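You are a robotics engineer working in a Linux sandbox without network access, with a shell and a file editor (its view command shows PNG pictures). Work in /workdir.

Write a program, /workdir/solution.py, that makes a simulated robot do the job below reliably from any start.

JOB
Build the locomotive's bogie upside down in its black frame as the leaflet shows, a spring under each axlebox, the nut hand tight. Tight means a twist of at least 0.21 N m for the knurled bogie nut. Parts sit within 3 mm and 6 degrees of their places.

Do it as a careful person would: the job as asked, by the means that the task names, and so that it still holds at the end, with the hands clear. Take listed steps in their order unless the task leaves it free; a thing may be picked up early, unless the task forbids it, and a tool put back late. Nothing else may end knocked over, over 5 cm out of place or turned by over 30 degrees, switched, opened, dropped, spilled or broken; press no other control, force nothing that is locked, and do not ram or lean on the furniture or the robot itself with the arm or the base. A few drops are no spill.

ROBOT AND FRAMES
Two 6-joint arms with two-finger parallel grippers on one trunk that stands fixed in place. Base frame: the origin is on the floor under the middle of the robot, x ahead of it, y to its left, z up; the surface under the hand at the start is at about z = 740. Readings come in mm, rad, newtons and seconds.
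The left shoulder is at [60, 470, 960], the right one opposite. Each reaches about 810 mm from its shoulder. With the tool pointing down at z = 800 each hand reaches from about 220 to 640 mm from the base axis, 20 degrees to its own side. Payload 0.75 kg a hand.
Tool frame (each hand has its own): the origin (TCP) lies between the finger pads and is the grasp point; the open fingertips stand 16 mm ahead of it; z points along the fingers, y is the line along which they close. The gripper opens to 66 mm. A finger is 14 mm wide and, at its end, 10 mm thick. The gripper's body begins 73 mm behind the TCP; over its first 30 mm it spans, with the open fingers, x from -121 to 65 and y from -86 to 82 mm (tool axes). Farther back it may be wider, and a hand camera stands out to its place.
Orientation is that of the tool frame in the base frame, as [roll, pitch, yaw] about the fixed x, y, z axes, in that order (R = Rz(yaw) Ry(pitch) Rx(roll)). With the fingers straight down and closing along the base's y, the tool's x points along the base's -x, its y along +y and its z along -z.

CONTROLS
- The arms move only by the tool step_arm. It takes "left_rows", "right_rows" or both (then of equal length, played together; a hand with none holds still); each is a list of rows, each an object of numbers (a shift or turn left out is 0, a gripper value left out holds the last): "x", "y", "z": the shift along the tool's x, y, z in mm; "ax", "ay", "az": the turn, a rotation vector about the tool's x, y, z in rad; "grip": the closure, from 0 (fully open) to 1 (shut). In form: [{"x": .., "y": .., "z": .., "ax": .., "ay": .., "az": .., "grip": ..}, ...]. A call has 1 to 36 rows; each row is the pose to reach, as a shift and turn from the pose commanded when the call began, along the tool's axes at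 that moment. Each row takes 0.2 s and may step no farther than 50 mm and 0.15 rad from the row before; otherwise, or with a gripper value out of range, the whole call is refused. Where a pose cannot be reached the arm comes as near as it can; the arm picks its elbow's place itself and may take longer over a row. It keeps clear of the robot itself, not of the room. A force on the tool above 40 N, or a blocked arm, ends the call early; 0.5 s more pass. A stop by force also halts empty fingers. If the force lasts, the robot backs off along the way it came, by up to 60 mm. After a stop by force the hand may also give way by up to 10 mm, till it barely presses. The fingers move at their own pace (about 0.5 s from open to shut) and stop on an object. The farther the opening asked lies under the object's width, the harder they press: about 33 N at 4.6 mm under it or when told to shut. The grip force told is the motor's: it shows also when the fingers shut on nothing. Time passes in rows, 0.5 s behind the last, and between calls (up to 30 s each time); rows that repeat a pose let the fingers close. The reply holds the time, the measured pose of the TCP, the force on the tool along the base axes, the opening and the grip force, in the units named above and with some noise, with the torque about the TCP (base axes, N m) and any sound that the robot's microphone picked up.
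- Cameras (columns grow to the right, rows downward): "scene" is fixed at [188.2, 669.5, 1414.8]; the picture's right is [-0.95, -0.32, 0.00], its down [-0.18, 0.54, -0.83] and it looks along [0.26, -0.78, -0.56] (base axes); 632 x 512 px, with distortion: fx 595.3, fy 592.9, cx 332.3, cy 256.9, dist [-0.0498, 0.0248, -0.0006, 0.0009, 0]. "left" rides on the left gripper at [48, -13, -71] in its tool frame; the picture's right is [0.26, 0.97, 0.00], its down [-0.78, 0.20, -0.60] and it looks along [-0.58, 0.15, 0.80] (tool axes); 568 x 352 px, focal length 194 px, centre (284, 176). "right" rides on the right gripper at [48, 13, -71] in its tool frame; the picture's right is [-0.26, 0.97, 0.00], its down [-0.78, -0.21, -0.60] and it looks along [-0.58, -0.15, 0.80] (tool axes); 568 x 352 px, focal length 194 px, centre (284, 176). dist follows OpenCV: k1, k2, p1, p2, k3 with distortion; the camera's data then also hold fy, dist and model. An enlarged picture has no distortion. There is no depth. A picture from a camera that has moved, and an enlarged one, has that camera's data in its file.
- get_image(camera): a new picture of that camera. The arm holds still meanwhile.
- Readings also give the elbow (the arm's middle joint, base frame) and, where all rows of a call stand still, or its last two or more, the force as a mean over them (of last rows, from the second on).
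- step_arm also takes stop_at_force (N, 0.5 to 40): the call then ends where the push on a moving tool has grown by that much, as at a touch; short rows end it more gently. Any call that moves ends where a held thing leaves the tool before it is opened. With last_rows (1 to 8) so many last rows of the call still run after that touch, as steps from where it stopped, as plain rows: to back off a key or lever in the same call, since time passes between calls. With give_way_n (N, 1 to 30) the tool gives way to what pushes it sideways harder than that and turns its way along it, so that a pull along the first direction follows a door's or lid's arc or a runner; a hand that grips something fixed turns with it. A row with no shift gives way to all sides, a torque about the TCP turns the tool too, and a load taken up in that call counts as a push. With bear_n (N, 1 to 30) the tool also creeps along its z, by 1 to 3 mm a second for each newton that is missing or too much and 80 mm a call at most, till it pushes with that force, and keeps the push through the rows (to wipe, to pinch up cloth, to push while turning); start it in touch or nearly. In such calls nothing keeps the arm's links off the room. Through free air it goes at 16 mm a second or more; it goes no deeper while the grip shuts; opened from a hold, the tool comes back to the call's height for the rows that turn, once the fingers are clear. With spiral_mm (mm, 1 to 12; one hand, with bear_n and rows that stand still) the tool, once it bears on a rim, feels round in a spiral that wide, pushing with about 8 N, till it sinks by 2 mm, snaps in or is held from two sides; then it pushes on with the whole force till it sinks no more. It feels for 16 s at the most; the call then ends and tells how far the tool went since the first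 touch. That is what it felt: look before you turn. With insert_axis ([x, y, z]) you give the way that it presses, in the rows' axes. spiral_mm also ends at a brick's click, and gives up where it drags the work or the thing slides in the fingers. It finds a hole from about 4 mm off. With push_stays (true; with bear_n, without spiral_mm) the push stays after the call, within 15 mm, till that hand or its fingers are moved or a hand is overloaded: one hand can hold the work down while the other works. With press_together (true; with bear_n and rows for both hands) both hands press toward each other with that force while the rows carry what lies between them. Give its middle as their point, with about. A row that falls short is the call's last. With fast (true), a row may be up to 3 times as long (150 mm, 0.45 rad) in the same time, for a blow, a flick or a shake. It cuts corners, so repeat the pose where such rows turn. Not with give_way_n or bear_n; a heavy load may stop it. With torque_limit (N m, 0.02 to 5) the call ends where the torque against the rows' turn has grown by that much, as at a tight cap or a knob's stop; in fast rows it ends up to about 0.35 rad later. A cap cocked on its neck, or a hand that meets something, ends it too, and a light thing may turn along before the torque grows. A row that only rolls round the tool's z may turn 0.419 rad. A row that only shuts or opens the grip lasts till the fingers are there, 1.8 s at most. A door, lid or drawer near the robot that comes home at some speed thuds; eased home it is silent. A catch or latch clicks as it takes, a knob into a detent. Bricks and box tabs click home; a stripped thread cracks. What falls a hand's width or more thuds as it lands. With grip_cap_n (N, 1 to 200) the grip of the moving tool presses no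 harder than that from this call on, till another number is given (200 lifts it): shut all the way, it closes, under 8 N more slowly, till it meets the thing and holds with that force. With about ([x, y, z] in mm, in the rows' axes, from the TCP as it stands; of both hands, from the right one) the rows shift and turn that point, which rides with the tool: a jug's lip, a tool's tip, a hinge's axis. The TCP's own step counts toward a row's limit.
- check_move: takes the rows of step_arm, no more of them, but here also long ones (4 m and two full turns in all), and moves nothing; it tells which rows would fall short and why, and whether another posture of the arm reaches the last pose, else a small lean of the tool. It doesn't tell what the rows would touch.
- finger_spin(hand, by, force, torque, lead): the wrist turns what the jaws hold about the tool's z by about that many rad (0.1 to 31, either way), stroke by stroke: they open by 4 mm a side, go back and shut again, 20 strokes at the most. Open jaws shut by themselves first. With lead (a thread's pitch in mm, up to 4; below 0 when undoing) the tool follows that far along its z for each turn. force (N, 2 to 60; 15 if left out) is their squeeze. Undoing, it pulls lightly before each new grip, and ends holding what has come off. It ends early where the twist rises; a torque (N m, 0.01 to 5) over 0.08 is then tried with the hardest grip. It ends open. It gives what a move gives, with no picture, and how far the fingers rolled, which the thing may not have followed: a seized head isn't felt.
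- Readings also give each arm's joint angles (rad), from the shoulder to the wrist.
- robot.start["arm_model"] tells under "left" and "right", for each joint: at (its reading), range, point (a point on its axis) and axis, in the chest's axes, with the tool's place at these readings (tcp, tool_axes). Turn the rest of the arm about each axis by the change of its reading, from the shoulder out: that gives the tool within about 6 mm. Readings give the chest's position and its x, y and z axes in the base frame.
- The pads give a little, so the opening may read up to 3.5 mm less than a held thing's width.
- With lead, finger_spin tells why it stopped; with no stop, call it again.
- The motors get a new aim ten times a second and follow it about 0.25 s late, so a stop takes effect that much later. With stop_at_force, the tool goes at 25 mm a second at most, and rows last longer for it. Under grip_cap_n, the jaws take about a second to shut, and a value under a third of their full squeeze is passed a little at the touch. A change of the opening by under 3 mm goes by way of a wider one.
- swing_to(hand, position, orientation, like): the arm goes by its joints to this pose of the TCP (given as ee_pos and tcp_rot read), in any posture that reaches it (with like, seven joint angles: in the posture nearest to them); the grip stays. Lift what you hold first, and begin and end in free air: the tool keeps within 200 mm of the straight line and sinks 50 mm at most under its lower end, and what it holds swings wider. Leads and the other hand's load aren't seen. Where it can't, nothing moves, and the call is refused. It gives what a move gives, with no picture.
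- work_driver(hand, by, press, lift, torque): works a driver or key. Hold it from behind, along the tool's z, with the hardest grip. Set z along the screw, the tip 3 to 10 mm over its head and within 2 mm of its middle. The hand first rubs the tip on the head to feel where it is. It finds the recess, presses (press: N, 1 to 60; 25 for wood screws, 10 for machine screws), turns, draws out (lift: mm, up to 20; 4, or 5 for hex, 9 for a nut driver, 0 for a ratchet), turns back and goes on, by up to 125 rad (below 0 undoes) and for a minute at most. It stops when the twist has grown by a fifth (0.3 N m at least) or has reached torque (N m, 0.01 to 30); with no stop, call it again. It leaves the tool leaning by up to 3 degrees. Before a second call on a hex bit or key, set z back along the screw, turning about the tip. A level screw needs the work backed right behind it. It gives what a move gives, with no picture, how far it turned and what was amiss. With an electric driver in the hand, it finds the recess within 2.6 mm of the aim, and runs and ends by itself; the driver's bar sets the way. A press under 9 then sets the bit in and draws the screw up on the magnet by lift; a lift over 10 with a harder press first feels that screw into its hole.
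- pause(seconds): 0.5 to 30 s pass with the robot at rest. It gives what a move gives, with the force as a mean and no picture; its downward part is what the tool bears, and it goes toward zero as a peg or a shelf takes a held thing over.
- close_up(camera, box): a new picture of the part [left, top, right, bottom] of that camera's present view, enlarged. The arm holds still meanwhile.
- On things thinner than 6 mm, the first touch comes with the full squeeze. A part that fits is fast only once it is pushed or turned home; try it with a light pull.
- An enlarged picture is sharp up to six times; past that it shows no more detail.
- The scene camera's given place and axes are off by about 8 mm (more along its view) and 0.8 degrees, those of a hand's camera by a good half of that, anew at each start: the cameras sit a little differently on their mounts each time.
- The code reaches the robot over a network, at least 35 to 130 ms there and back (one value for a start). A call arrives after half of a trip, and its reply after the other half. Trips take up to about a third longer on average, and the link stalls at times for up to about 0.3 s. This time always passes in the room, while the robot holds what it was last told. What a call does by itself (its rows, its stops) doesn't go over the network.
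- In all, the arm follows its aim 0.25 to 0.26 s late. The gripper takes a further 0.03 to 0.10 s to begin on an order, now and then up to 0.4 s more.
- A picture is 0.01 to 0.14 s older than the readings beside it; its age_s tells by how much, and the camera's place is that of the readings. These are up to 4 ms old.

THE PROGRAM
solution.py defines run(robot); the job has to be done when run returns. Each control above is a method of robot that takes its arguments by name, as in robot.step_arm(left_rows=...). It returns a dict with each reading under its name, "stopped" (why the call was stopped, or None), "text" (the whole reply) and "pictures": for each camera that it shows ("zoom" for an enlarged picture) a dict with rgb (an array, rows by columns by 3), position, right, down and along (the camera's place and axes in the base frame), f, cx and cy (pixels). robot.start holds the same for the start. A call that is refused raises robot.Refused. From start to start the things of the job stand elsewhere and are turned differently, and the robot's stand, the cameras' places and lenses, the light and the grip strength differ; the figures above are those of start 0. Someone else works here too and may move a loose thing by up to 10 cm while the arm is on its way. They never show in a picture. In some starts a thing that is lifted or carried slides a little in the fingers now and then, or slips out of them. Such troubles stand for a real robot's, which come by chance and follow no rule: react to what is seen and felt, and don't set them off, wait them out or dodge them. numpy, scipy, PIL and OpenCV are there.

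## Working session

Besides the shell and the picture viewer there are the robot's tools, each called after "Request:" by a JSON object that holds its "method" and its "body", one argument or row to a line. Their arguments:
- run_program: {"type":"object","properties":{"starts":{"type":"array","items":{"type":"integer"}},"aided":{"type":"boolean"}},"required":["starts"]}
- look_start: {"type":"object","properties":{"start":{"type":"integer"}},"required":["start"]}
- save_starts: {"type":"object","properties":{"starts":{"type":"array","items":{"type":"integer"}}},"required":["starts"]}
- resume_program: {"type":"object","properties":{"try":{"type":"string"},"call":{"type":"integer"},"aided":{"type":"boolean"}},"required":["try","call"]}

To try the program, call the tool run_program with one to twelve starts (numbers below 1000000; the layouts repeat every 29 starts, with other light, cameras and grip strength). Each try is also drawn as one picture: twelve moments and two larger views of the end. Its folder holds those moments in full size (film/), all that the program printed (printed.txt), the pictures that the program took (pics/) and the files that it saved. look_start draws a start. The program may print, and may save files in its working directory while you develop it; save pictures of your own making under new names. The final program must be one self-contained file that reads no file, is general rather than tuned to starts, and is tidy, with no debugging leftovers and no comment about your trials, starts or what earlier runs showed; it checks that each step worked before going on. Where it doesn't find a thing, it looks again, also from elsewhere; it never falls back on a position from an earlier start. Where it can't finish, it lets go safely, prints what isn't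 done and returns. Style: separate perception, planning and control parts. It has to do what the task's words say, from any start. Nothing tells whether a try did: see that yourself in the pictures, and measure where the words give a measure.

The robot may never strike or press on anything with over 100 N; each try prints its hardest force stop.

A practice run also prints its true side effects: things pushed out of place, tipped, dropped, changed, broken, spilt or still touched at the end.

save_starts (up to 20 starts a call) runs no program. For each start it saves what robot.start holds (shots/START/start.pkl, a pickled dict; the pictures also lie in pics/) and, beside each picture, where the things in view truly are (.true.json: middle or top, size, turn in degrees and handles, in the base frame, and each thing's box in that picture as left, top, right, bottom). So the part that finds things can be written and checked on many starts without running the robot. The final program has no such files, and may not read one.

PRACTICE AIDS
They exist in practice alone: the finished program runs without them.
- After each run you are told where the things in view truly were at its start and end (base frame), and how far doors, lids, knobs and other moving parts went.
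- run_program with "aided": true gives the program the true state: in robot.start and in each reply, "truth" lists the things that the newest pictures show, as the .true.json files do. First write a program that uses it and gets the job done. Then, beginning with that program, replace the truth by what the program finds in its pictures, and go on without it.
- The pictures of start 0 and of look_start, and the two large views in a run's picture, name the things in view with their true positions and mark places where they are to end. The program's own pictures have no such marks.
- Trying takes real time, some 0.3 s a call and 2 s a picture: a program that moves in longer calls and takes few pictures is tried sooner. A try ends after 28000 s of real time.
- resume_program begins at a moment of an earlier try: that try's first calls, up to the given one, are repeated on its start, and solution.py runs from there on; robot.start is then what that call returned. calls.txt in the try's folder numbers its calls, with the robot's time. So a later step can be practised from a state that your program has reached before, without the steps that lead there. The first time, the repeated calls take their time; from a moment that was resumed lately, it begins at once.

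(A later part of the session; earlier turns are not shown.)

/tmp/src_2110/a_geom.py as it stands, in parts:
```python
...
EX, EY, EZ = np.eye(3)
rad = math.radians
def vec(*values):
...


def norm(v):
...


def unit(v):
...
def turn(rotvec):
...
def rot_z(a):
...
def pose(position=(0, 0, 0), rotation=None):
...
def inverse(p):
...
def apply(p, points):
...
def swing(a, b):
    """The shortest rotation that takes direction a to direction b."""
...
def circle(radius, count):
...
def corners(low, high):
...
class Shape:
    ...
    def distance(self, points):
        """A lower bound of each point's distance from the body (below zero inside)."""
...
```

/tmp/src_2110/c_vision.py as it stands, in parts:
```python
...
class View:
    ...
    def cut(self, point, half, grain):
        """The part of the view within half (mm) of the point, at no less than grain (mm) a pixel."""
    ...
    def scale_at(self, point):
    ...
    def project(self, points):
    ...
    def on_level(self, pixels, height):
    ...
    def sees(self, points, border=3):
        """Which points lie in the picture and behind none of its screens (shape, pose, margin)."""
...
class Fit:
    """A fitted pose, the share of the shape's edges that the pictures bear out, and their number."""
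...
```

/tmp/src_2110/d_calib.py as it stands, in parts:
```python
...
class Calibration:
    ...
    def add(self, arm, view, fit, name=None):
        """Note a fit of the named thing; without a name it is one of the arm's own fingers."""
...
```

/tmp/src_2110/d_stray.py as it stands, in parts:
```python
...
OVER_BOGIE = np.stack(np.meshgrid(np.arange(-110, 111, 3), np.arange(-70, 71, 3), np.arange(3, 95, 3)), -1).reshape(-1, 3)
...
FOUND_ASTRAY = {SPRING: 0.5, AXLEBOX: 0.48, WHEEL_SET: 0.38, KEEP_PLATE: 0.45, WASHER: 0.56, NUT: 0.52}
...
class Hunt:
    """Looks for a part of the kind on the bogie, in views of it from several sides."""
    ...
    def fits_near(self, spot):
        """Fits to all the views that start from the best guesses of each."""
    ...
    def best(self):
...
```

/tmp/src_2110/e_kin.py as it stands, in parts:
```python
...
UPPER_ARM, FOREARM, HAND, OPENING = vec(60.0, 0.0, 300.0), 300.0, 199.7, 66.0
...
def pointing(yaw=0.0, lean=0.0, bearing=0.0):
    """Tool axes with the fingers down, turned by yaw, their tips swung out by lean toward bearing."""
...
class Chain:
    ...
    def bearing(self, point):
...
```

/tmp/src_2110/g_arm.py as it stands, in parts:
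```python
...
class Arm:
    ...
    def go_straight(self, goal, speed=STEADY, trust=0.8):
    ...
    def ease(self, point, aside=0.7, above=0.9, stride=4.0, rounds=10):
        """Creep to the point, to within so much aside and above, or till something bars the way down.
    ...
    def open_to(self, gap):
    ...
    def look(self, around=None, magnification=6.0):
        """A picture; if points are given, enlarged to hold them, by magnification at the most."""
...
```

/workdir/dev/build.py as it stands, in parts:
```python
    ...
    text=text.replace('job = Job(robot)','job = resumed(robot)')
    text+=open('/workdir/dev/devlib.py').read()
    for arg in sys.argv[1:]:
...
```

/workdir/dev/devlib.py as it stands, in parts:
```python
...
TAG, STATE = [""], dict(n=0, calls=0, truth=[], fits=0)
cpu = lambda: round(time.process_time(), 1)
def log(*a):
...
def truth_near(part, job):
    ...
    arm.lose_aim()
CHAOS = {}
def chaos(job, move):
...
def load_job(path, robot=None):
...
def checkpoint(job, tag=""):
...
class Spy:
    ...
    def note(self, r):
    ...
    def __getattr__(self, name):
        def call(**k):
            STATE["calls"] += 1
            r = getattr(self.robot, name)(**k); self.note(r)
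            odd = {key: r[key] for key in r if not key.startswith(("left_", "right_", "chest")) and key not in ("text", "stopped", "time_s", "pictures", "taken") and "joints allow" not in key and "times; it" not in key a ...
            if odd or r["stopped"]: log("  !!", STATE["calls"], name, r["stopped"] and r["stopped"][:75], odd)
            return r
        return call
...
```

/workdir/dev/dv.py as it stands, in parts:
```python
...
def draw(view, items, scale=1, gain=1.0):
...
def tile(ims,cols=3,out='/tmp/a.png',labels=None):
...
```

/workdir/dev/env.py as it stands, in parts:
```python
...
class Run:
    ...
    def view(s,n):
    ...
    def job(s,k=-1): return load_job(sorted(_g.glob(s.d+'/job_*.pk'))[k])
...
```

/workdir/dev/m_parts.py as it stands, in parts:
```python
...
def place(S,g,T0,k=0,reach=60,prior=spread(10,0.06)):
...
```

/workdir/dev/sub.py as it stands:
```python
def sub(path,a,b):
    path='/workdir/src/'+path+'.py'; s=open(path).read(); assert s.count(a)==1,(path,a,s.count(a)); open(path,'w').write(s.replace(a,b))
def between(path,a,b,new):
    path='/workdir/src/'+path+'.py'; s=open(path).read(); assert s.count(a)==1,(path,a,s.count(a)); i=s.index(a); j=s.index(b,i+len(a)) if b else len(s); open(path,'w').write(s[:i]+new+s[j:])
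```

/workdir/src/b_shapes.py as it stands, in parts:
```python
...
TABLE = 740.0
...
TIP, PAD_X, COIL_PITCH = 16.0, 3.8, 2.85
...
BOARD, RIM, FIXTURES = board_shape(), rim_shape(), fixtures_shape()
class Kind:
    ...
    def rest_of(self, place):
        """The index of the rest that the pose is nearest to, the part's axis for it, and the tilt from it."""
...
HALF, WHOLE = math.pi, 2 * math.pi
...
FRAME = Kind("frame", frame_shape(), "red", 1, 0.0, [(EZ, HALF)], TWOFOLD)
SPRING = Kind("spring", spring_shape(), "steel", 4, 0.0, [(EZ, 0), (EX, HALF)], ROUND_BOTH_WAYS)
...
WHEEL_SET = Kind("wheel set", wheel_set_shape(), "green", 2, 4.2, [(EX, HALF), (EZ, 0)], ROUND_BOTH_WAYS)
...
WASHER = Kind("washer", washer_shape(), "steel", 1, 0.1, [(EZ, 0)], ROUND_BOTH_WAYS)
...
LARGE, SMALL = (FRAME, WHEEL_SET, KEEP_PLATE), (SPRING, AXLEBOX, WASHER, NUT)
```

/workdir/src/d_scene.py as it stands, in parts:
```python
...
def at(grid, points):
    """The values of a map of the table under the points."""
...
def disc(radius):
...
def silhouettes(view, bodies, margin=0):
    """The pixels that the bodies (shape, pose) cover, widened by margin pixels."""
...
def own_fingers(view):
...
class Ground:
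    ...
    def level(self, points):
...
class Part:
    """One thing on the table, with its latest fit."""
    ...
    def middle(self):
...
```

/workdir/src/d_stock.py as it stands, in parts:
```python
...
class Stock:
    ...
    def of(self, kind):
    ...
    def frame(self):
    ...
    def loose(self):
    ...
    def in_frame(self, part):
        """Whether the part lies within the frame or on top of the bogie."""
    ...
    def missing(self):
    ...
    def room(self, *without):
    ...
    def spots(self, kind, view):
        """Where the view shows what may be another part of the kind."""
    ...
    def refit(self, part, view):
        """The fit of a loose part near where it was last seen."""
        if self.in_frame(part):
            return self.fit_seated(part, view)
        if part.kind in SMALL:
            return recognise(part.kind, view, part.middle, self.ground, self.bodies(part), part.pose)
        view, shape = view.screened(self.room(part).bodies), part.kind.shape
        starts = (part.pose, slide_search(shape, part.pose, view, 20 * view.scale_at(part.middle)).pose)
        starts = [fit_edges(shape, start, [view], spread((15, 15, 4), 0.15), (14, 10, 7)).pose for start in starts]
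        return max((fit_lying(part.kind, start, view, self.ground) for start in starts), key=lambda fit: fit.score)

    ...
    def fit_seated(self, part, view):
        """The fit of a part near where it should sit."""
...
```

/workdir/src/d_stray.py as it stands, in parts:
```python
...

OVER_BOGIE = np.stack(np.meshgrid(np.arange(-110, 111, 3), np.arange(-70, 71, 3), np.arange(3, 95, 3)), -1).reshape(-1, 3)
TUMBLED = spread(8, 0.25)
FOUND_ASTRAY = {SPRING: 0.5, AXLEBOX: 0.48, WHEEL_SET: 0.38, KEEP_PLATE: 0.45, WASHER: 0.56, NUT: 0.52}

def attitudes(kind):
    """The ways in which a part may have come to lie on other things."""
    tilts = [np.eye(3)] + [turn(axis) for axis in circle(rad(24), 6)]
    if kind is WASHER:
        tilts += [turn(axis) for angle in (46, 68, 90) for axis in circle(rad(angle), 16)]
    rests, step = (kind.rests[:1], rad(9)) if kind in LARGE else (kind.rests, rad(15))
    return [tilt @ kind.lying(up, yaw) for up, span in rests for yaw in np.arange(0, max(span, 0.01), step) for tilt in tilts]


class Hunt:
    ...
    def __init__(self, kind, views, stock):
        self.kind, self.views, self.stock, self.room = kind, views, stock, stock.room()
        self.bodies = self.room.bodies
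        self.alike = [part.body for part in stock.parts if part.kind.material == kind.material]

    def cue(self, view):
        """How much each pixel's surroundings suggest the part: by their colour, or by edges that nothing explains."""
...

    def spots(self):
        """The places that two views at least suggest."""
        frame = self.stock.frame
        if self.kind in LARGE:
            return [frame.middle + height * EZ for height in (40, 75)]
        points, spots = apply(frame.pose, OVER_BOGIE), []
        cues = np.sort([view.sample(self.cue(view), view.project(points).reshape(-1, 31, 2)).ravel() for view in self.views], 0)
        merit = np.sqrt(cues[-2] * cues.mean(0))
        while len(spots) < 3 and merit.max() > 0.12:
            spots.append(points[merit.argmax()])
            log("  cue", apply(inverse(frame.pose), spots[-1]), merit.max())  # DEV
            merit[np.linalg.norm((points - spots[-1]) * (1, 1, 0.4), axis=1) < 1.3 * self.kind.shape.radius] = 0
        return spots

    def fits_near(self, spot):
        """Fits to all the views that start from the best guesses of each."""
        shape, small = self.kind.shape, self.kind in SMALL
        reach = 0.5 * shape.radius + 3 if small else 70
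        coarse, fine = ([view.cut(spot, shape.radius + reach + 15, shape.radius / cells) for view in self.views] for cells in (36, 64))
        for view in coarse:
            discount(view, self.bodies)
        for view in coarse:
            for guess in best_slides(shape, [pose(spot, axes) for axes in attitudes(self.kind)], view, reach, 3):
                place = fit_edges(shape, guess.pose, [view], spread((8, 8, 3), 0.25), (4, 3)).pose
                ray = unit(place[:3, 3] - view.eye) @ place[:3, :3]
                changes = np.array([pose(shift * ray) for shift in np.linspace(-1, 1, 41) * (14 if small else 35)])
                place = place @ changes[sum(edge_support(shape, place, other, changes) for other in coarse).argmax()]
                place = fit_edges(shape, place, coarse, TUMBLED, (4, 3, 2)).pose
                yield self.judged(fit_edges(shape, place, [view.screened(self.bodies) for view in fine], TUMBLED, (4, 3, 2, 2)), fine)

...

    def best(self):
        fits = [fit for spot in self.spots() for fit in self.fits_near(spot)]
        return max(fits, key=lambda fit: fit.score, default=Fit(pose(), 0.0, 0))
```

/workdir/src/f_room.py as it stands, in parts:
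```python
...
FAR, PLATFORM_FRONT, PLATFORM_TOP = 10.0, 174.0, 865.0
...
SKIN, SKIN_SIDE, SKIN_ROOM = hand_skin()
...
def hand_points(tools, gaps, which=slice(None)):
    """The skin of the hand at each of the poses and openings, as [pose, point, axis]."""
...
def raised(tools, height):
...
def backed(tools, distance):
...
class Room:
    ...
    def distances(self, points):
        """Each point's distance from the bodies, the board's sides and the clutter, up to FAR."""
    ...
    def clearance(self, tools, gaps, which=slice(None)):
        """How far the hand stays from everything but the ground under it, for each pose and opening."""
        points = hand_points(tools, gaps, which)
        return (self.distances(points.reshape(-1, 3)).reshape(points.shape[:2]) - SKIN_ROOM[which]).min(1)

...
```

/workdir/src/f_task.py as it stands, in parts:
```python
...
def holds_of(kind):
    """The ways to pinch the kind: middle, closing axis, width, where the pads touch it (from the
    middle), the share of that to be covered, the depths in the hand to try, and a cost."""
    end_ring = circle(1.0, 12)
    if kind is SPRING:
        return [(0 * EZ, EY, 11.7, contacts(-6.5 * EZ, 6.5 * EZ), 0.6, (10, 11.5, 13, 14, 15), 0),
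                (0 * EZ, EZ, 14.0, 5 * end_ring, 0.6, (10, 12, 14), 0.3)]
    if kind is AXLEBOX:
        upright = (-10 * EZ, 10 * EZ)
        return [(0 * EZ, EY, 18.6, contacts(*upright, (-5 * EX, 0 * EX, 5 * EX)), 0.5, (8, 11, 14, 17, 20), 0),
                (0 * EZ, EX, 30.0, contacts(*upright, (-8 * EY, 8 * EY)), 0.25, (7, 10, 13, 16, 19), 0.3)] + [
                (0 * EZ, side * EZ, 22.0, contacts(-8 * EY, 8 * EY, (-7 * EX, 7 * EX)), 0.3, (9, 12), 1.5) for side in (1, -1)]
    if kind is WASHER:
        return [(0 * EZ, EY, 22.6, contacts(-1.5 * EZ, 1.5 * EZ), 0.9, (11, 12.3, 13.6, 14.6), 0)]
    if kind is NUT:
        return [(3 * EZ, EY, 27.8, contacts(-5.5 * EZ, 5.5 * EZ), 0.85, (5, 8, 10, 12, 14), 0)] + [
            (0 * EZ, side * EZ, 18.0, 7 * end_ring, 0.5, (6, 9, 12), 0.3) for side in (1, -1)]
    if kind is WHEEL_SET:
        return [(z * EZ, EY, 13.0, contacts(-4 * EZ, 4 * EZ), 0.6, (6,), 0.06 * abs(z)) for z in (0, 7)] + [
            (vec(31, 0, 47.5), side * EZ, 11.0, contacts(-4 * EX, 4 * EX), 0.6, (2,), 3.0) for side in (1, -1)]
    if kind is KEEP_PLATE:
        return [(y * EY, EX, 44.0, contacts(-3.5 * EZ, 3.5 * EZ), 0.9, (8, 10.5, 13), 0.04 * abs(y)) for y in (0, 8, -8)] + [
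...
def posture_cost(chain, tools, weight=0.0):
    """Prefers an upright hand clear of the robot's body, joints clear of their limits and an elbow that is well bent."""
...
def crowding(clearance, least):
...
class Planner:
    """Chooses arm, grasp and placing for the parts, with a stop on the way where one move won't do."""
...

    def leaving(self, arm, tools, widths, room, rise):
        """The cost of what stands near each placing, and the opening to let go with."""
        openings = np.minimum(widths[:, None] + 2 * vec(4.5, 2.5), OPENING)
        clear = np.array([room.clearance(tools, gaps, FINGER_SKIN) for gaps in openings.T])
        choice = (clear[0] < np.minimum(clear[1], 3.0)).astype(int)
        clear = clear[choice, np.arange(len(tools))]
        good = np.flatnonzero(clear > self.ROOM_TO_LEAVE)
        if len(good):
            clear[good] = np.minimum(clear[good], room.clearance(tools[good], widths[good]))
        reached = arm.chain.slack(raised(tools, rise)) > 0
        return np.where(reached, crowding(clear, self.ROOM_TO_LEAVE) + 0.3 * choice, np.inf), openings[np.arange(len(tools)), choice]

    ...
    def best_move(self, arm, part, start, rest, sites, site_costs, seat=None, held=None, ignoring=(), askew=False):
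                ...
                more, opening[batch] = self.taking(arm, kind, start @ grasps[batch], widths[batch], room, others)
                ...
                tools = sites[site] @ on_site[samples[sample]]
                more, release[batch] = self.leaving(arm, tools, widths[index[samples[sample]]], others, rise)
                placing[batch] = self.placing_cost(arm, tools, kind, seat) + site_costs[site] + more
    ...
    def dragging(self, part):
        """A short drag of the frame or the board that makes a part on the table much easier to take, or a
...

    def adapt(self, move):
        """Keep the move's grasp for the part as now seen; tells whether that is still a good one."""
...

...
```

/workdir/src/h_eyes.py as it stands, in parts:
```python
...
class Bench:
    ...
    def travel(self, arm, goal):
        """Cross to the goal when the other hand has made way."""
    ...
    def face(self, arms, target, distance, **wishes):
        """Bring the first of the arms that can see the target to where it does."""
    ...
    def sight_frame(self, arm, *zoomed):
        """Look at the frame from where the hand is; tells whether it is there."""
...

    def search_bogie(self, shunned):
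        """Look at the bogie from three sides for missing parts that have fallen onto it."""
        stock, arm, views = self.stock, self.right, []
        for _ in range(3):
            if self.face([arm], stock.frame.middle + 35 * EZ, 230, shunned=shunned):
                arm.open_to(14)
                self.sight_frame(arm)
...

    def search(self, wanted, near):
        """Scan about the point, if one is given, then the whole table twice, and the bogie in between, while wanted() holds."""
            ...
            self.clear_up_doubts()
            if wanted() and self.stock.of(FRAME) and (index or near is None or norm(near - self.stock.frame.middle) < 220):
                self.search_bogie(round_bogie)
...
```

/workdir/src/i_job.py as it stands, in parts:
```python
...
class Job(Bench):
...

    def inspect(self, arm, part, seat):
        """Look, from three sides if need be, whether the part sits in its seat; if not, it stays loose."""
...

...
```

```bash
cd /workdir; cat > /tmp/t3.py <<'EOF'
__name__='x'; exec(open('/workdir/dev/t_plan.py').read())
import cProfile,pstats,resource
R=Run('052_14'); j=R.job(-1); S=j.stock; pl=j.planner=Planner(S,j.left,j.right)
P=[p for p in S.loose() if p.kind is SPRING][1]
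pr=cProfile.Profile(); pr.enable(); m=pl.dragging(P); pr.disable()
r=resource.getrusage(0); print(r.ru_utime,r.ru_stime,r.ru_maxrss//1000)
pstats.Stats(pr).sort_stats('tottime').print_stats(7)
EOF
python3 /tmp/t3.py | grep -v '^$' | cut -c1-150 | tail -12; sed -n 1,30p src/a_geom.py; free -m; ps aux --sort=-%cpu | head -4 | cut -c1-150
```

```text
20.740035 23.441618 298
         314863 function calls (314809 primitive calls) in 38.023 seconds
   Ordered by: internal time
   List reduced from 307 to 7 due to restriction <7>
   ncalls  tottime  percall  cumtime  percall filename:lineno(function)
     9301   11.057    0.001   11.062    0.001 /workdir/src/a_geom.py:69(apply)
      135   10.378    0.077   10.381    0.077 /workdir/src/f_room.py:40(hand_points)
      105    5.189    0.049   21.326    0.203 /workdir/src/f_room.py:86(distances)
      321    1.765    0.005    1.765    0.005 {built-in method scipy.ndimage._nd_image.geometric_transform}
       15    1.748    0.117    1.748    0.117 {method 'flatten' of 'numpy.ndarray' objects}
     3554    1.101    0.000    1.101    0.000 {method 'round' of 'numpy.ndarray' objects}
import copy
import functools
import itertools
import math

import cv2
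import numpy as np
from scipy.ndimage import map_coordinates
from scipy.optimize import least_squares
from scipy.spatial import ConvexHull
from scipy.spatial.transform import Rotation

# ======================================================================================
# Geometry helpers (mm, rad; a pose is a 4 x 4 matrix)
# ======================================================================================

EX, EY, EZ = np.eye(3)
rad = math.radians


def vec(*values):
    return np.array(values, float)


def norm(v):
    return float(np.linalg.norm(v))


def unit(v):
    v = np.asarray(v, float)
               total        used        free      shared  buff/cache   available
Mem:            3991         360        3548          13         307        3630
Swap:              0           0           0
USER       PID %CPU %MEM    VSZ   RSS TTY      STAT START   TIME COMMAND
root         1  0.6  0.3  68844 13956 ?        S<Ll 16:34   1:55 /process_api --firecracker-init --addr 0.0.0.0:2024 --max-ws-buffer-size 32768 --bloc
root        41  0.2  0.0      0     0 ?        SN   16:34   0:42 [khugepaged]
```

```bash
cd /workdir; cat > /tmp/e1.py <<'EOF'
exec(open('dev/sub.py').read())
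sub('f_room','''        points = hand_points(tools, gaps, which)
        return (self''','''        if len(tools) > 1 and len(tools) * len(SKIN_ROOM[which]) > 100000:
            halves = zip(np.array_split(tools, 2), np.array_split(gaps, 2))
            return np.concatenate([self.clearance(*half, which) for half in halves])
        points = hand_points(tools, gaps, which)
        return (self''')
EOF
python3 /tmp/e1.py; grep -n "clearance(" src/*.py | cut -c1-170;  python3 /tmp/t3.py | grep -v '^$' | cut -c1-150 | tail -12
```

```text
src/f_room.py:103:    def clearance(self, tools, gaps, which=slice(None)):
src/f_room.py:107:            return np.concatenate([self.clearance(*half, which) for half in halves])
src/f_task.py:217:        keep[keep] = others.clearance(start @ grasps[keep], widths[keep] + 4.6, PAD_CORNERS) > self.ROOM_TO_TAKE
src/f_task.py:227:        clear = np.array([room.clearance(tools, gaps, FINGER_SKIN) for gaps in openings.T])
src/f_task.py:234:            clear[good] = np.min([clear[good]] + [space.clearance(poses[good], gaps[good], skin) for space, poses, gaps, skin in way], 0)
src/f_task.py:241:        clear = np.array([room.clearance(tools, gaps, FINGER_SKIN) for gaps in openings.T])
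src/f_task.py:246:            clear[good] = np.minimum(clear[good], room.clearance(tools[good], widths[good]))
12.312589 1.788044 195
         406138 function calls (405580 primitive calls) in 11.457 seconds
   Ordered by: internal time
   List reduced from 314 to 7 due to restriction <7>
   ncalls  tottime  percall  cumtime  percall filename:lineno(function)
      357    2.991    0.008    7.636    0.021 /workdir/src/f_room.py:86(distances)
     1053    1.776    0.002    1.776    0.002 {built-in method scipy.ndimage._nd_image.geometric_transform}
      756    1.023    0.001    1.238    0.002 /workdir/src/d_scene.py:10(at)
      387    0.979    0.003    0.986    0.003 /workdir/src/f_room.py:40(hand_points)
    13561    0.635    0.000    0.646    0.000 /workdir/src/a_geom.py:69(apply)
    31324    0.571    0.000    0.571    0.000 {method 'reduce' of 'numpy.ufunc' objects}
       15    0.490    0.033    0.490    0.033 {method 'flatten' of 'numpy.ndarray' objects}
```

```bash
cd /workdir; cat > /tmp/e1.py <<'EOF'
exec(open('dev/sub.py').read())
sub('f_task','''    def leaving(self, arm, tools, widths, room, rise):
        """The cost of what stands near each placing, and the opening to let go with."""
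        openings = np.minimum(widths[:, None] + 2 * vec(4.5, 2.5), OPENING)''','''    def leaving(self, arm, kind, tools, widths, room, rise):
        """The cost of what stands near each placing, and the opening to let go with."""
        openings = np.minimum(widths[:, None] + 2 * (vec(10, 4.5) if kind is WHEEL_SET else vec(4.5, 2.5)), OPENING)''')
sub('f_task','self.leaving(arm, tools, widths[index','self.leaving(arm, kind, tools, widths[index')
sub('f_task','''    def adapt(self, move):''','''    def pressing(self, part):
        """The pose of the shut right hand with its tips on the middle of a wheel set's axle, or None."""
        arm, top = self.right, part.middle + 6.5 * EZ
        tools = np.array([backed(pose(top, pointing(rad(yaw), rad(lean), arm.chain.bearing(top))), TIP)
                          for yaw in range(0, 360, 15) for lean in (0, 10, 20, 30)])
        clear = self.stock.room().clearance(raised(tools, 8), np.zeros(len(tools)))
        costs = posture_cost(arm.chain, tools) + posture_cost(arm.chain, raised(tools, 35)) + crowding(clear, 1.0)
        costs += np.abs(tools[:, :3, 1] @ part.pose[:3, 2])
        return tools[costs.argmin()] if np.isfinite(costs.min()) else None

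    def adapt(self, move):''')
sub('i_job','''        for _ in range(3):
            part.pose = stock.frame.pose @ seat.pose
            self.face(''','''        for look in range(4 if part.kind is WHEEL_SET else 3):
            part.pose = stock.frame.pose @ seat.pose
            if part.kind is WHEEL_SET and look == 1 and fits and fits[0].score > 0.3:
                self.press_home(part)
                eyes, fits = [], []
            self.face(''')
sub('i_job','''    def inspect(self''','''    def press_home(self, wheel_set):
        """Press on the axle, in case an axlebox under it has stuck in its slot."""
        arm, tool = self.right, self.planner.pressing(wheel_set)
        if tool is not None:
            arm.open_to(0)
            self.travel(arm, raised(tool, 35))
            arm.go_straight(raised(tool, 16), 40)
            above = arm.ease(tool[:3, 3] - 2 * EZ, aside=1.5)
            log("  PRESSED", above, arm.reply["right_force"])  # DEV
            arm.go_straight(raised(tool, 35), 40)
            arm.open_to(45)

    def inspect(self''')
s=open('dev/devlib.py').read()
s=s.replace('''            r = getattr(self.robot, name)(**k); self.note(r)
''','''            r = getattr(self.robot, name)(**k); self.note(r)
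            if (r.get("time_s", 0) > WATCH[0] or cpu() > WATCH[1]) and not STATE.get("barked"):
                STATE["barked"] = True; log("END watchdog"); raise RuntimeError("watchdog")
''').replace('CHAOS = {}','CHAOS, WATCH = {}, [2700, 1000]')
open('dev/devlib.py','w').write(s)
EOF
python3 /tmp/e1.py; sed -n '/^def discount/,/^def edge_support/p' src/c_vision.py | head -50; ls runs/052_start{6,14,13,0}/*hunt.pk; python3 dev/lg.py 052_6 'CHAOS|ASTRAY' | cut -c1-170 | head -8
```

```text
def discount(view, bodies):
    """Rub the edges of the known bodies out of the view's edge maps."""
    maps, screened = edge_maps(view), view.screened(bodies)
    for shape, place in bodies:
        _, pixels, normals = screened.edges_of(shape, place)
        for (u, v), index in zip(pixels.round().astype(int) + EDGE_MAP_RIM, map_for(normals)):
            for near in range(index - 1, index + 2):
                cv2.circle(maps[near % EDGE_MAP_COUNT], (int(u), int(v)), 3, 0, -1)
runs/052_start0/job_0296hunt.pk
runs/052_start0/job_0329hunt.pk
runs/052_start0/job_0349hunt.pk
runs/052_start0/job_0384hunt.pk
runs/052_start0/job_0454hunt.pk
runs/052_start13/job_0160hunt.pk
runs/052_start13/job_0189hunt.pk
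runs/052_start14/job_0127hunt.pk
runs/052_start6/job_0096hunt.pk
runs/052_start6/job_0143hunt.pk
runs/052_start6/job_0168hunt.pk
runs/052_start6/job_0206hunt.pk
runs/052_start6/job_0323hunt.pk
  ASTRAY nut [53, 55, 57] 0.23 [-2.0 81.1 26.9] 25.0 true [279.7 20.6 749.] tilt 0
CHAOS spring [44.5 12.9 104.2]
  ASTRAY spring [71, 73, 75] 0.44 [-43.7 -28.1 47.2] 7.9 true [434.8 -237.4 749.] tilt 143 in frame [72.8 15.5 9.]
  ASTRAY spring [85, 87, 89] 0.31 [-19.8 -31.0 63.6] 6.0 true [434.8 -237.4 749.] tilt 143 in frame [72.8 15.5 9.]
  ASTRAY spring [105, 107, 109] 0.37 [-11.2 29.5 38.0] 0.33 true [434.8 -237.4 749.] tilt 143 in frame [72.8 15.5 9.]
CHAOS spring [46. -41.8 100.9]
  ASTRAY spring [146, 148, 150] 0.45 [-6.4 -28.4 69.3] 14.2 true [418.3 -307.3 747.] tilt 0 in frame [44.9 -50.5 7.]
```

```bash
cd /workdir; cat > /tmp/t4.py <<'EOF'
exec(open('/workdir/dev/env.py').read())
ims=[];lab=[]
for run,ns in (('052_6',(71,73,75)),('052_14',(53,55,57)),('052_13',(61,63,65)),('052_0',(90,92,94))):
    R=Run(run)
    for n in ns: ims.append(draw(R.view(n),[],0.8,0.7)); lab.append('%s %d'%(run,n))
tile(ims,3,labels=lab)
EOF
python3 /tmp/t4.py
```

```text
(no output)
```

View /tmp/a.png

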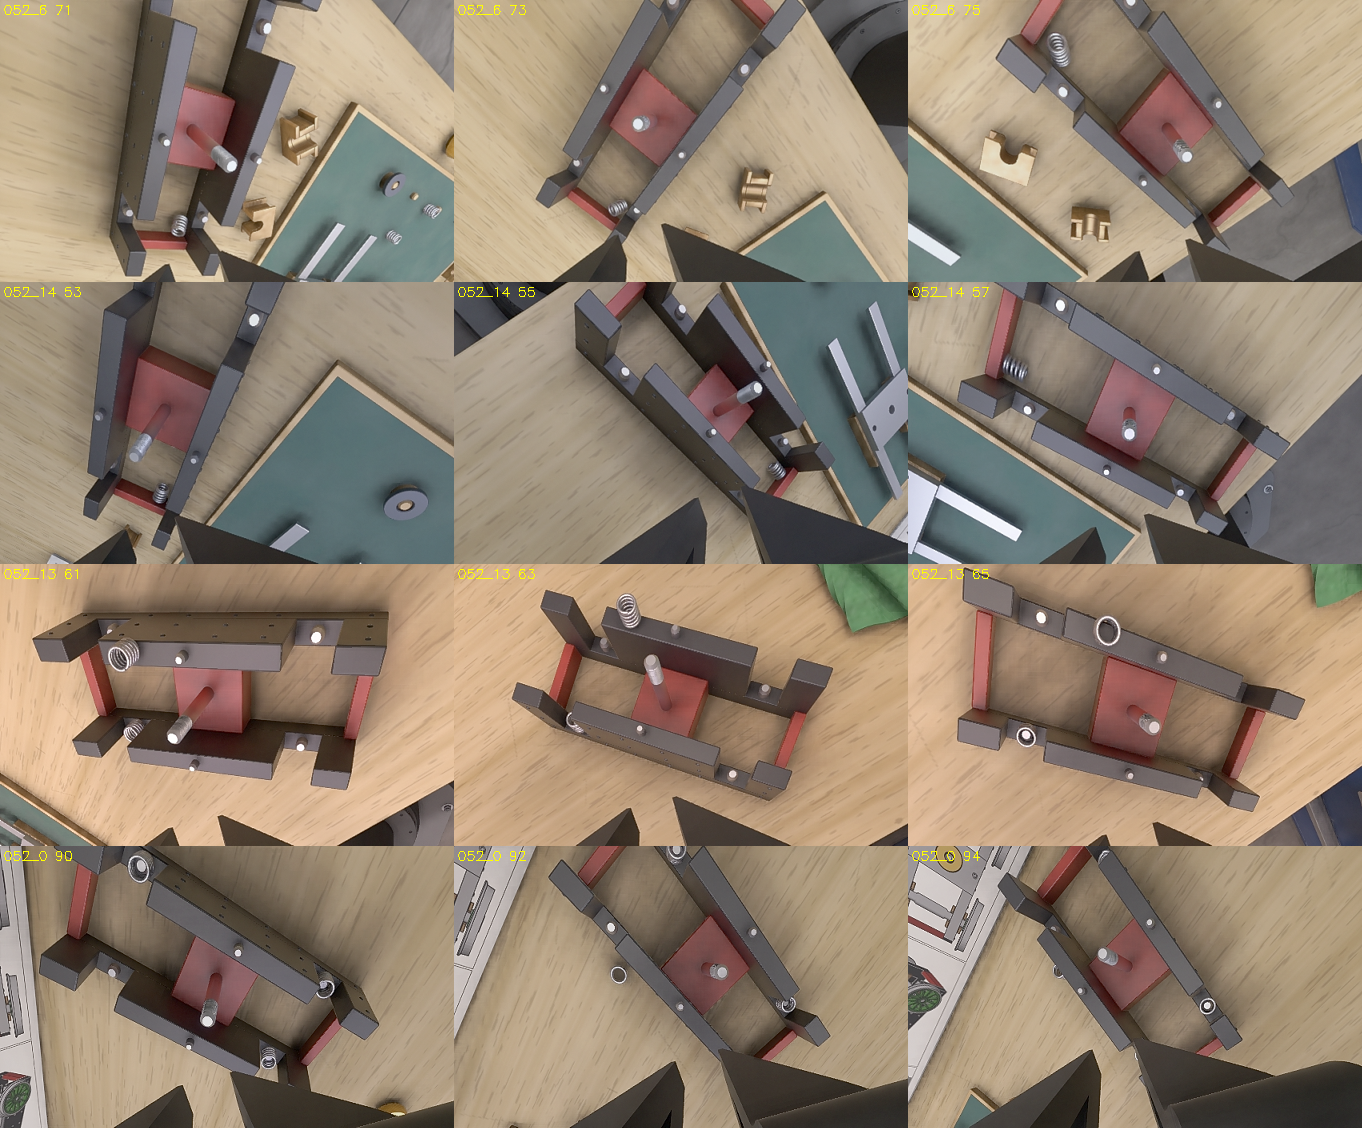

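```bash
cd /workdir; for r in 052_14 052_13 052_0 052_10 052_7; do python3 dev/lg.py $r 'ASTRAY spring' | cut -c1-170 | head -3; done; ls runs/052_start{10,7}/*hunt.pk | head -5; cat > /tmp/t4.py <<'EOF'
exec(open('/workdir/dev/env.py').read())
def wires(view, point):
    blue=view.tone[...,2]; r=max(2,1.1*view.scale_at(point))
    return blue-cv2.morphologyEx(blue,cv2.MORPH_OPEN,disc(r))
ims=[];lab=[]
for run,ck,ns in (('052_6','0143',(71,73,75)),('052_14','0127',(53,55,57)),('052_13','0160',(61,63,65)),('052_0','0296',(90,92,94))):
    R=Run(run); j=load_job(R.d+'/job_%shunt.pk'%ck); S=j.stock
    for n in ns:
        v=R.view(n); w=wires(v,S.frame.middle)
        ims.append(cv2.resize(np.dstack([np.clip(w*500,0,255).astype(np.uint8)]*3),None,fx=.8,fy=.8,interpolation=cv2.INTER_AREA)); lab.append('%s %d %.1f'%(run,n,v.scale_at(S.frame.middle)))
tile(ims[:9],3,labels=lab)
EOF
python3 /tmp/t4.py
```

```text
  ASTRAY spring [53, 55, 57] 0.29 [-27.8 17.7 59.8] 5.6 true [496.2 -181.9 746.] tilt 90 in frame [77.7 14.3 6.]
  ASTRAY spring [61, 63, 65] 0.32 [19.8 29.6 43.4] 6.7 true [583.8 -314.5 761.] tilt 0 in frame [59.7 29.4 21.]
  ASTRAY spring [77, 79, 81] 0.75 [30.2 -32.1 57.3] 3.9 true [597.3 -381.7 799.] tilt 0 in frame [29.5 -31.9 59.]
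  ASTRAY spring [90, 92, 94] 0.57 [-102.7 -63.3 71.3] 24.3 true [547.0 -292.8 747.] tilt 0 in frame [38.3 48.7 7.]
  ASTRAY spring [100, 102, 104] 0.67 [-106.4 -68.6 32.4] 26.1 true [547.0 -292.8 747.] tilt 0 in frame [38.3 48.7 7.]
  ASTRAY spring [109, 111, 113] 0.52 [-101.4 -31.2 62.7] 22.7 true [549.1 -373.8 761.] tilt 180 in frame [59.8 -29.3 21.]
runs/052_start10/job_0106hunt.pkls: cannot access 'runs/052_start7/*hunt.pk': No such file or directory
```

View /tmp/a.png

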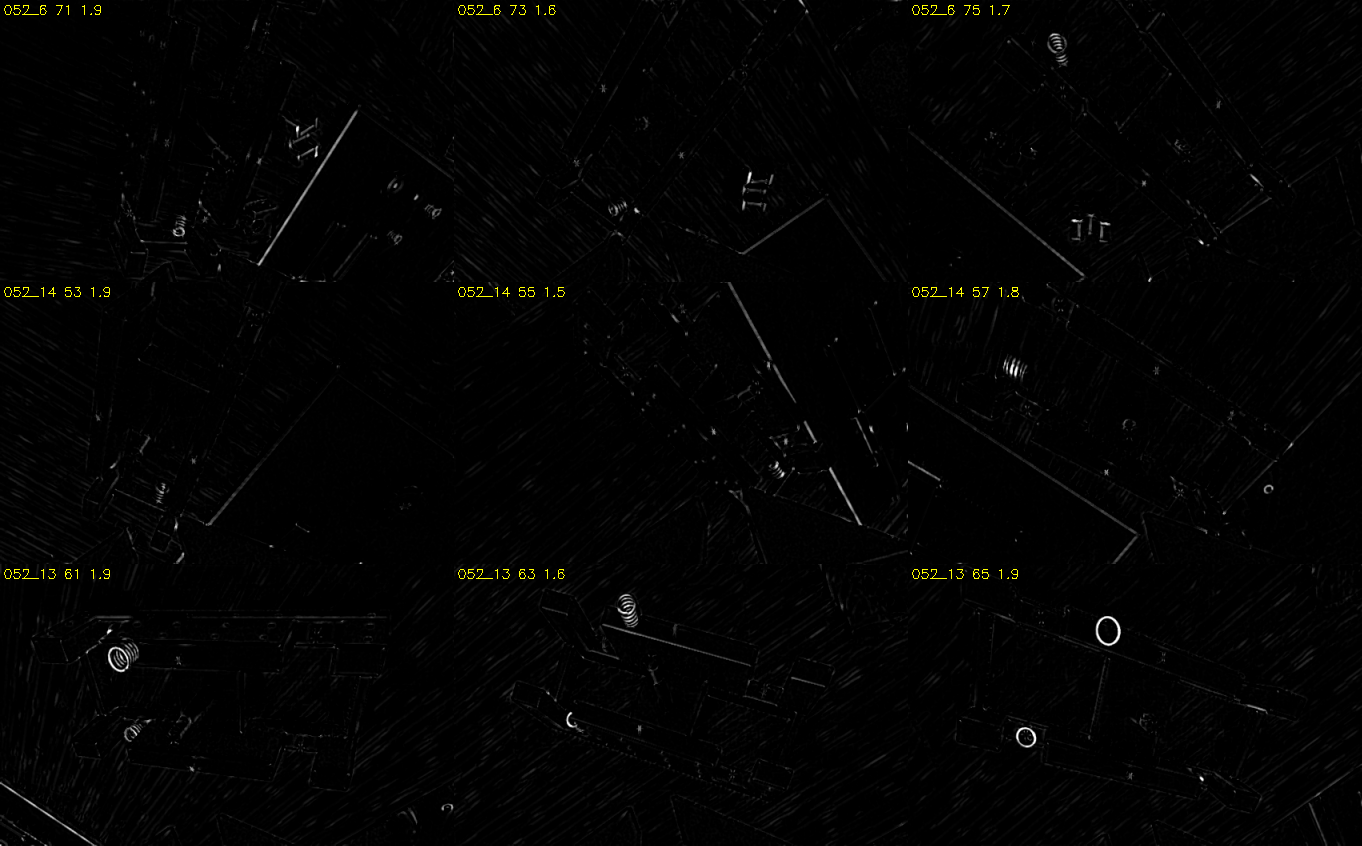

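```bash
cd /workdir; sed -n '1,60p' src/c_vision.py | sed -n '8,60p' | grep -v '^$' | cut -c1-150; cat > /tmp/e1.py <<'EOF'
exec(open('dev/sub.py').read())
sub('d_stray','''def attitudes(kind):''','''def wires(view, point):
    """How much each pixel stands out as a bright wire, at the point's distance."""
    blue = view.tone[..., 2]
    return np.minimum(blue - cv2.morphologyEx(blue, cv2.MORPH_OPEN, disc(max(2, 1.1 * view.scale_at(point)))), 0.5)


def coil_pattern(view, place, half):
    """The wire of a spring at the pose, as a picture of so many pixels each way about its middle."""
    angles = np.linspace(-2.25, 2.25, 91) * WHOLE
    coil = apply(place, np.c_[5.2 * np.cos(angles), 5.2 * np.sin(angles), COIL_PITCH * angles / WHOLE])
    pixels = (16 * (view.project(coil) - view.project(place[:3, 3]) + half)).round().astype(np.int32)
    nearness = (coil - place[:3, 3]) @ unit(view.eye - place[:3, 3])
    pattern, stretches = np.zeros((2 * half + 1,) * 2, np.float32), np.stack([pixels[:-1], pixels[1:]], 1)
    for shade, least in ((0.35, -99), (0.7, -2), (1.0, 2)):
        cv2.polylines(pattern, list(stretches[nearness[1:] > least]), False, shade, 1, cv2.LINE_8, 4)
    return cv2.GaussianBlur(pattern, (0, 0), 0.35 * view.scale_at(place[:3, 3]))


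def fit_coil(views, spot, axes, reach, known=()):
    """The pose of a spring within reach (x, y, z) of the spot, and along one of the axes, whose wire the views show best.

    The known bodies are what else may glint.
    """
    points = spot + np.stack(np.meshgrid(*[np.arange(-r, r + 0.1, 0.6) for r in reach]), -1).reshape(-1, 1, 3)
    merits = np.zeros((len(axes), len(points)), np.float32)
    for view in views:
        view = view.cut(spot, max(reach) + 16, 0.3)
        half, shown = round(11 * view.scale_at(spot)), wires(view, spot) * ~silhouettes(view, known)
        shown = np.pad(shown, half) + 0.02 * (np.indices(np.add(shown.shape, 2 * half)).sum(0) % 2).astype(np.float32)
        u, v = np.clip(view.project(points[:, 0]).round().astype(int), 0, np.subtract(view.size, 1).astype(int)).T
        for merit, axis in zip(merits, axes):
            patterns = (coil_pattern(view, pose(spot, swing(EZ, axis) @ rot_z(phase)), half) for phase in np.arange(6) * WHOLE / 6)
            merit += np.max([cv2.matchTemplate(shown, pattern, cv2.TM_CCOEFF_NORMED) for pattern in patterns], 0)[v, u] / len(views)
    axis, point = np.unravel_index(merits.argmax(), merits.shape)
    return Fit(pose(points[point, 0], swing(EZ, axes[axis])), float(merits.max()), 0)


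def attitudes(kind):''')
sub('d_stray','TUMBLED = ','''SLANTS = np.array([turn(hinge) @ EZ for angle in range(0, 91, 15) for hinge in circle(rad(angle), 1 + round(23 * math.sin(rad(angle))))])
TUMBLED = ''')
sub('d_stray','''        if kind is WASHER:
            view = copy.copy(view)''','''        if kind is SPRING:
            mask = 2.5 * (wires(view, self.stock.frame.middle + 20 * EZ) > 0.15) * ~silhouettes(view, self.glinting + own_fingers(view), 2)
        elif kind is WASHER:
            view = copy.copy(view)''')
sub('d_stray','''        self.alike = [part.body for part in stock.parts if part.kind.material == kind.material]
''','''        self.alike = [part.body for part in stock.parts if part.kind.material == kind.material]
        self.glinting = [part.body for part in stock.parts if part.kind is not FRAME] + [(RIM, stock.ground.board)]
''')
EOF
python3 /tmp/e1.py; cat > /tmp/t4.py <<'EOF'
exec(open('/workdir/dev/env.py').read())
ims=[];lab=[]
for run,ck,ns in (('052_6','0143',(71,73,75)),('052_14','0127',(53,55,57)),('052_13','0160',(61,63,65)),('052_0','0296',(90,92,94))):
    R=Run(run); j=load_job(R.d+'/job_%shunt.pk'%ck); S=j.stock; V=[R.view(n) for n in ns]; H=Hunt(SPRING,V,S); print(run)
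    for spot in H.spots():
        t=time.time(); f=fit_coil(V,spot,SLANTS,(6,6,9),H.glinting); print('   ',round(f.score,2),apply(inverse(S.frame.pose),f.pose[:3,3]),f.pose[:3,2]@S.frame.pose[:3,:3],round(time.time()-t,1))
        if len(ims)<18:
            for v in V: c=v.cut(f.pose[:3,3],18,0.01); ims.append(draw(c,[(SPRING.shape,f.pose)],200/c.size[0],0.7)); lab.append('%s %.2f'%(run,f.score))
tile(ims,6,labels=lab)
EOF
python3 /tmp/t4.py
```

```text
    def __init__(self, picture, camera):
        self.f, self.centre = picture["f"], vec(picture["cx"], picture["cy"]) - 0.5
        self.camera, self.screens = camera, []
        self.show(picture["rgb"])
    def show(self, rgb):
        self.rgb, self.size, self.maps = rgb, vec(rgb.shape[1], rgb.shape[0]), None
        self.tone = cv2.GaussianBlur(np.log(rgb.astype(np.float32) + 25), (0, 0), 0.9)
    def showing(self, image, blur):
        """The same view with the edges of another, single-channel image."""
        view = copy.copy(self)
        view.tone, view.maps = cv2.GaussianBlur(np.dstack([image] * 3).astype(np.float32), (0, 0), blur), None
        return view
    def cut(self, point, half, grain):
        """The part of the view within half (mm) of the point, at no less than grain (mm) a pixel."""
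        scale = self.scale_at(point)
        low = np.clip(self.project(point) - half * scale, 0, self.size - 24).astype(int)
        high = np.clip(self.project(point) + half * scale, low + 24, self.size).astype(int)
        factor = min(1.0, 1 / (grain * scale))
        view = copy.copy(self)
        view.show(cv2.resize(self.rgb[low[1]:high[1], low[0]:high[0]], None, fx=factor, fy=factor, interpolation=cv2.INTER_AREA))
        view.f, view.centre = self.f * factor, (self.centre - low + 0.5) * factor - 0.5
        return view
    def screened(self, bodies, margin=-0.3):
        """The same view, knowing that these bodies (shape, pose) hide what lies behind them."""
        view = copy.copy(self)
        view.screens = self.screens + [(shape, place, margin) for shape, place in bodies]
        return view
    def scale_at(self, point):
        return self.f / max(self.local(point)[2], 20.0)
    def chroma(self):
        """Each pixel's log ratios of red to green and of green to blue."""
        return -np.diff(np.log(cv2.GaussianBlur(self.rgb.astype(np.float32), (0, 0), 1.1) + 4), axis=2)
    @property
    def eye(self):
        return self.camera[:3, 3]
    def local(self, points):
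        return (np.asarray(points, float) - self.eye) @ self.camera[:3, :3]
    def project(self, points):
        local = self.local(points)
        return self.centre + self.f * local[..., :2] / np.maximum(local[..., 2:], 1.0)
    def rays(self, pixels):
        flat = (np.asarray(pixels, float) - self.centre) / self.f
        return unit(np.concatenate([flat, np.ones(flat.shape[:-1] + (1,))], -1)) @ self.camera[:3, :3].T
052_6
  cue [76. 17.  6.] 0.48
  cue [67. 14. 24.] 0.32
  cue [67. 26.  3.] 0.13
    0.4 [72.77 15.71  8.42] [ 0.58 -0.41  0.71] 2.0
    0.38 [73.07 14.21 16.17] [ 0.58 -0.41  0.71] 1.7
    0.33 [72.09 19.74  6.6 ] [0.08 0.5  0.86] 1.6
052_14
  cue [76. 14.  9.] 0.48
  cue [70.  5. 30.] 0.32
  cue [88. 14.  3.] 0.22
    0.47 [77.78 13.77  7.8 ] [ 0.96 -0.07  0.26] 1.6
    0.32 [72.   10.83 22.84] [-0.96 -0.07  0.26] 1.8
    0.41 [81.97 14.22  1.8 ] [ 0.96 -0.07  0.26] 1.7
052_13
  cue [ 31. -31.  60.] 0.88
  cue [ 40. -31.  42.] 0.36
  cue [ 31. -37.  30.] 0.22
    0.59 [ 29.81 -31.59  62.41] [ 0.01 -0.    1.  ] 2.4
    0.33 [ 37.55 -28.35  49.22] [ 0.01 -0.    1.  ] 2.2
    0.27 [ 24.83 -36.09  21.04] [0.07 0.49 0.87] 2.2
052_0
  cue [-110.  -64.   42.] 0.27
  cue [-83. -19.  78.] 0.2
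  cue [-104.  -70.   63.] 0.19
    0.27 [-112.05  -65.73   42.62] [ 0.65 -0.28  0.7 ] 1.9
    0.27 [-78.93 -18.02  75.57] [0.31 0.81 0.5 ] 2.1
    0.24 [-99.23 -63.92  70.76] [ 0.49 -0.14  0.86] 2.0
```

```bash
cd /workdir; cat > /tmp/e1.py <<'EOF'
exec(open('dev/sub.py').read())
between('d_stray','''    def spots(self):''','''    def fits_near(self''','''    def spots(self):
        """The places on or beside the bogie that the views suggest, as far as they show them."""
        frame, ground = self.stock.frame, self.stock.ground
        if self.kind in LARGE:
            return [frame.middle + 55 * EZ]
        points, spots = apply(frame.pose, OVER_BOGIE), []
        gaps = np.minimum(self.room.distances(points), points[:, 2] - ground.level(points))
        points, merit = points[(gaps > 1.5) & (gaps < FAR) & at(ground.open, points)], 0
        for view in self.views:
            cue = map_coordinates(self.cue(view), view.project(points).T[::-1], order=1)
            sights = points[:, None] + unit(view.eye - points)[:, None] * np.arange(3, 90, 3)[:, None]
            shown = view.sees(points, 5) & (sights[..., 2] > at(self.room.tops, sights)).all(1)
            merit = merit + np.minimum(2.5 * cue, 1) + 0.3 * cue - shown * np.maximum(0.6 - 4 * cue, 0)
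        while len(spots) < 3 and merit.max() > 0.7:
            spots.append(points[merit.argmax()])
            log("  cue", apply(inverse(frame.pose), spots[-1]), merit.max())  # DEV
            merit[np.linalg.norm((points - spots[-1]) * (1, 1, 0.4), axis=1) < 1.3 * self.kind.shape.radius] = 0
        return spots

''')
between('d_stray','''    def best(self):''',None,'''    def best_near(self, spot):
        if self.kind is SPRING:
            return fit_coil(self.views, spot, SLANTS, (7, 7, 10), self.glinting)
        spots = [spot] if self.kind in SMALL else [spot - 15 * EZ, spot + 20 * EZ]
        return max((fit for spot in spots for fit in self.fits_near(spot)), key=lambda fit: fit.score)
''')
sub('d_stray','''            mask = 2.5 * (wires(view, self.stock.frame.middle + 20 * EZ) > 0.15) * ~silhouettes(view, self.glinting + own_fingers(view), 2)
''','''            pixels = np.indices(mask.shape)[::-1].transpose(1, 2, 0)
            mask = (wires(view, self.stock.frame.middle + 20 * EZ) > 0.15) & (at(self.stock.ground.clutter, view.on_level(pixels, TABLE)) == 0)
            mask = 1.5 * (mask & ~silhouettes(view, self.glinting + own_fingers(view), 2))
''')
sub('d_stray','''np.arange(-110, 111, 3), np.arange(-70, 71, 3), np.arange(3, 95, 3)''','''np.arange(-111, 112, 3), np.arange(-69, 70, 3), np.arange(3, 100, 3)''')
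sub('c_vision','''    def scale_at(self''','''    def moved(self, change):
        """The same picture as taken by a camera that is moved by the change, with all that screens it."""
        view = copy.copy(self)
        view.camera, view.tool = change @ self.camera, change @ self.tool
        view.screens = [(shape, change @ place, margin) for shape, place, margin in self.screens]
        return view

    def scale_at(self''')
between('h_eyes','''    def search_bogie(self''','''    def search(self''','''    def look_round(self, low, high, distance, sides, shunned):
        """Views from several sides of a box in the frame's axes, made to agree on the frame's place."""
        frame, arm, views = self.stock.frame, self.right, []
        for _ in range(sides):
            if self.face([arm], apply(frame.pose, (low + high) / 2), distance, shunned=shunned):
                arm.open_to(14)
                self.sight_frame(arm)
                views.append((arm.look(apply(frame.pose, corners(low, high))), frame.pose))
                shunned.append(views[-1][0].eye)
        return [view.moved(frame.pose @ inverse(then)) for view, then in views]

    def search_bogie(self, shunned):
        """Look at the bogie for missing parts that have fallen onto it, and more closely where small ones may be."""
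        stock = self.stock
        views = self.look_round(vec(-105, -55, 15), vec(105, 55, 35), 290, 3, shunned)
        checkpoint(self, "hunt")  # DEV
        for kind in stock.missing() if len(views) > 1 else ():
            for spot in [apply(inverse(stock.frame.pose), spot) for spot in Hunt(kind, views, stock).spots()]:
                reach = kind.shape.radius + 12
                near = kind in stock.missing() and (views if kind in LARGE else self.look_round(spot - reach, spot + reach, 160, 2, []))
                if near:
                    part = Part(kind, Hunt(kind, near, stock).best_near(apply(stock.frame.pose, spot)))
                    log("  ASTRAY", kind.name, [view.n for view in near], part.score, apply(inverse(stock.frame.pose), part.middle), np.degrees(kind.rest_of(part.pose)[2]), truth_near(part, self))  # DEV
                    if part.score > FOUND_ASTRAY[kind] and all(norm(other.middle - part.middle) > 8 for other in stock.of(kind)):
                        stock.parts.append(part)

''')
sub('h_eyes','(index or near is None or norm(near - self.stock.frame.middle) < 220)','(index or near is not None and norm(near - self.stock.frame.middle) < 220)')
sub('d_stock','''        if self.in_frame(part):
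            return self.fit_seated(part, view)
''','''        if self.in_frame(part) and part.kind is SPRING:
            axes = [part.pose[:3, 2], *SLANTS[np.abs(SLANTS @ part.pose[:3, 2]) > 0.9]]
            return fit_coil([view], part.middle, axes, (6, 6, 0), [other.body for other in self.of(SPRING) if other is not part])
        if self.in_frame(part):
            return self.fit_seated(part, view)
''')
sub('d_stray','''float(merits.max()), 0)''','''1.3 * float(merits.max()), 0)''')
EOF
python3 /tmp/e1.py; grep -n "def on_level" -A5 src/c_vision.py; cat > /tmp/t4.py <<'EOF'
exec(open('/workdir/dev/env.py').read())
for run,ck,ns in (('052_6','0143',(71,73,75)),('052_14','0127',(53,55,57)),('052_13','0160',(61,63,65)),('052_0','0296',(90,92,94)),('052_6','0323',(146,148,150))):
    R=Run(run); j=load_job(R.d+'/job_%shunt.pk'%ck); S=j.stock; V=[R.view(n) for n in ns]; H=Hunt(SPRING,V,S); print(run)
    t=time.time(); H.spots(); print(time.time()-t)
# close-ups of normal sightings: coil fit against the usual fit
R=Run('052_14'); k=0
for n,name,p,sc,_ in R.fits:
    if name=='spring' and sc>0.6 and R.view(n).scale_at(p[:3,3])>4 and k<14 and p[2,3]<770:
        k+=1; v=R.view(n); f=fit_coil([v],p[:3,3]+(1,2,0),SLANTS,(6,6,0)); g=fit_coil([v],p[:3,3]+(22,0,0),SLANTS,(6,6,0))
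        print(n,round(sc,2),round(f.score,2),f.pose[:3,3]-p[:3,3],'ang',round(np.degrees(np.arccos(min(1,abs(f.pose[:3,2]@p[:3,2]))))),'false',round(g.score,2))
EOF
python3 /tmp/t4.py
```

```text
69:    def on_level(self, pixels, height):
70-        rays = self.rays(pixels)
71-        return self.eye + rays * ((height - self.eye[2]) / np.minimum(rays[..., 2:], -1e-3))
72-
73-    def sees(self, points, border=3):
74-        """Which points lie in the picture and behind none of its screens (shape, pose, margin)."""
052_6
  cue [75. 15. 12.] 2.42
  cue [66. 15. 30.] 0.9
1.5349066257476807
052_14
  cue [78. 15.  6.] 2.43
  cue [75.  6. 24.] 0.84
0.33776092529296875
052_13
  cue [ 33. -33.  57.] 3.08
  cue [ 57. -63.   6.] 1.18
  cue [ 21. -33.  60.] 0.8
0.8370873928070068
052_0
  cue [-39. -45.  24.] 0.98
  cue [-45. -51.   3.] 0.84
0.9636504650115967
052_6
  cue [ 48. -51.   9.] 2.26
  cue [ 39. -45.  33.] 0.94
0.29825520515441895
32 0.78 0.88 [-0.8  0.2  0. ] ang 0 false 0.07
46 0.81 0.88 [ 0.4 -1.   0. ] ang 0 false 0.03
48 0.71 1.07 [1.6 0.8 0. ] ang 15 false 0.33
65 0.69 0.86 [-1.4 -1.   0. ] ang 10 false 0.41
66 0.71 1.18 [ 1.  -1.6  0. ] ang 15 false 0.29
68 0.72 1.04 [2.2 0.2 0. ] ang 15 false 0.34
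79 0.76 0.97 [1.6 0.2 0. ] ang 2 false 0.24
81 0.73 1.04 [2.2 0.2 0. ] ang 15 false 0.24
88 0.86 0.73 [ 1. -1.  0.] ang 34 false 0.19
89 0.84 0.75 [-0.2 -0.4  0. ] ang 16 false 0.32
90 0.7 0.71 [1.6 0.2 0. ] ang 2 false 0.48
91 0.71 0.75 [ 3.4 -2.2  0. ] ang 20 false 0.36
92 0.81 0.71 [ 1. -1.  0.] ang 18 false 0.37
94 0.84 0.84 [-0.2  0.2  0. ] ang 2 false 0.16
```

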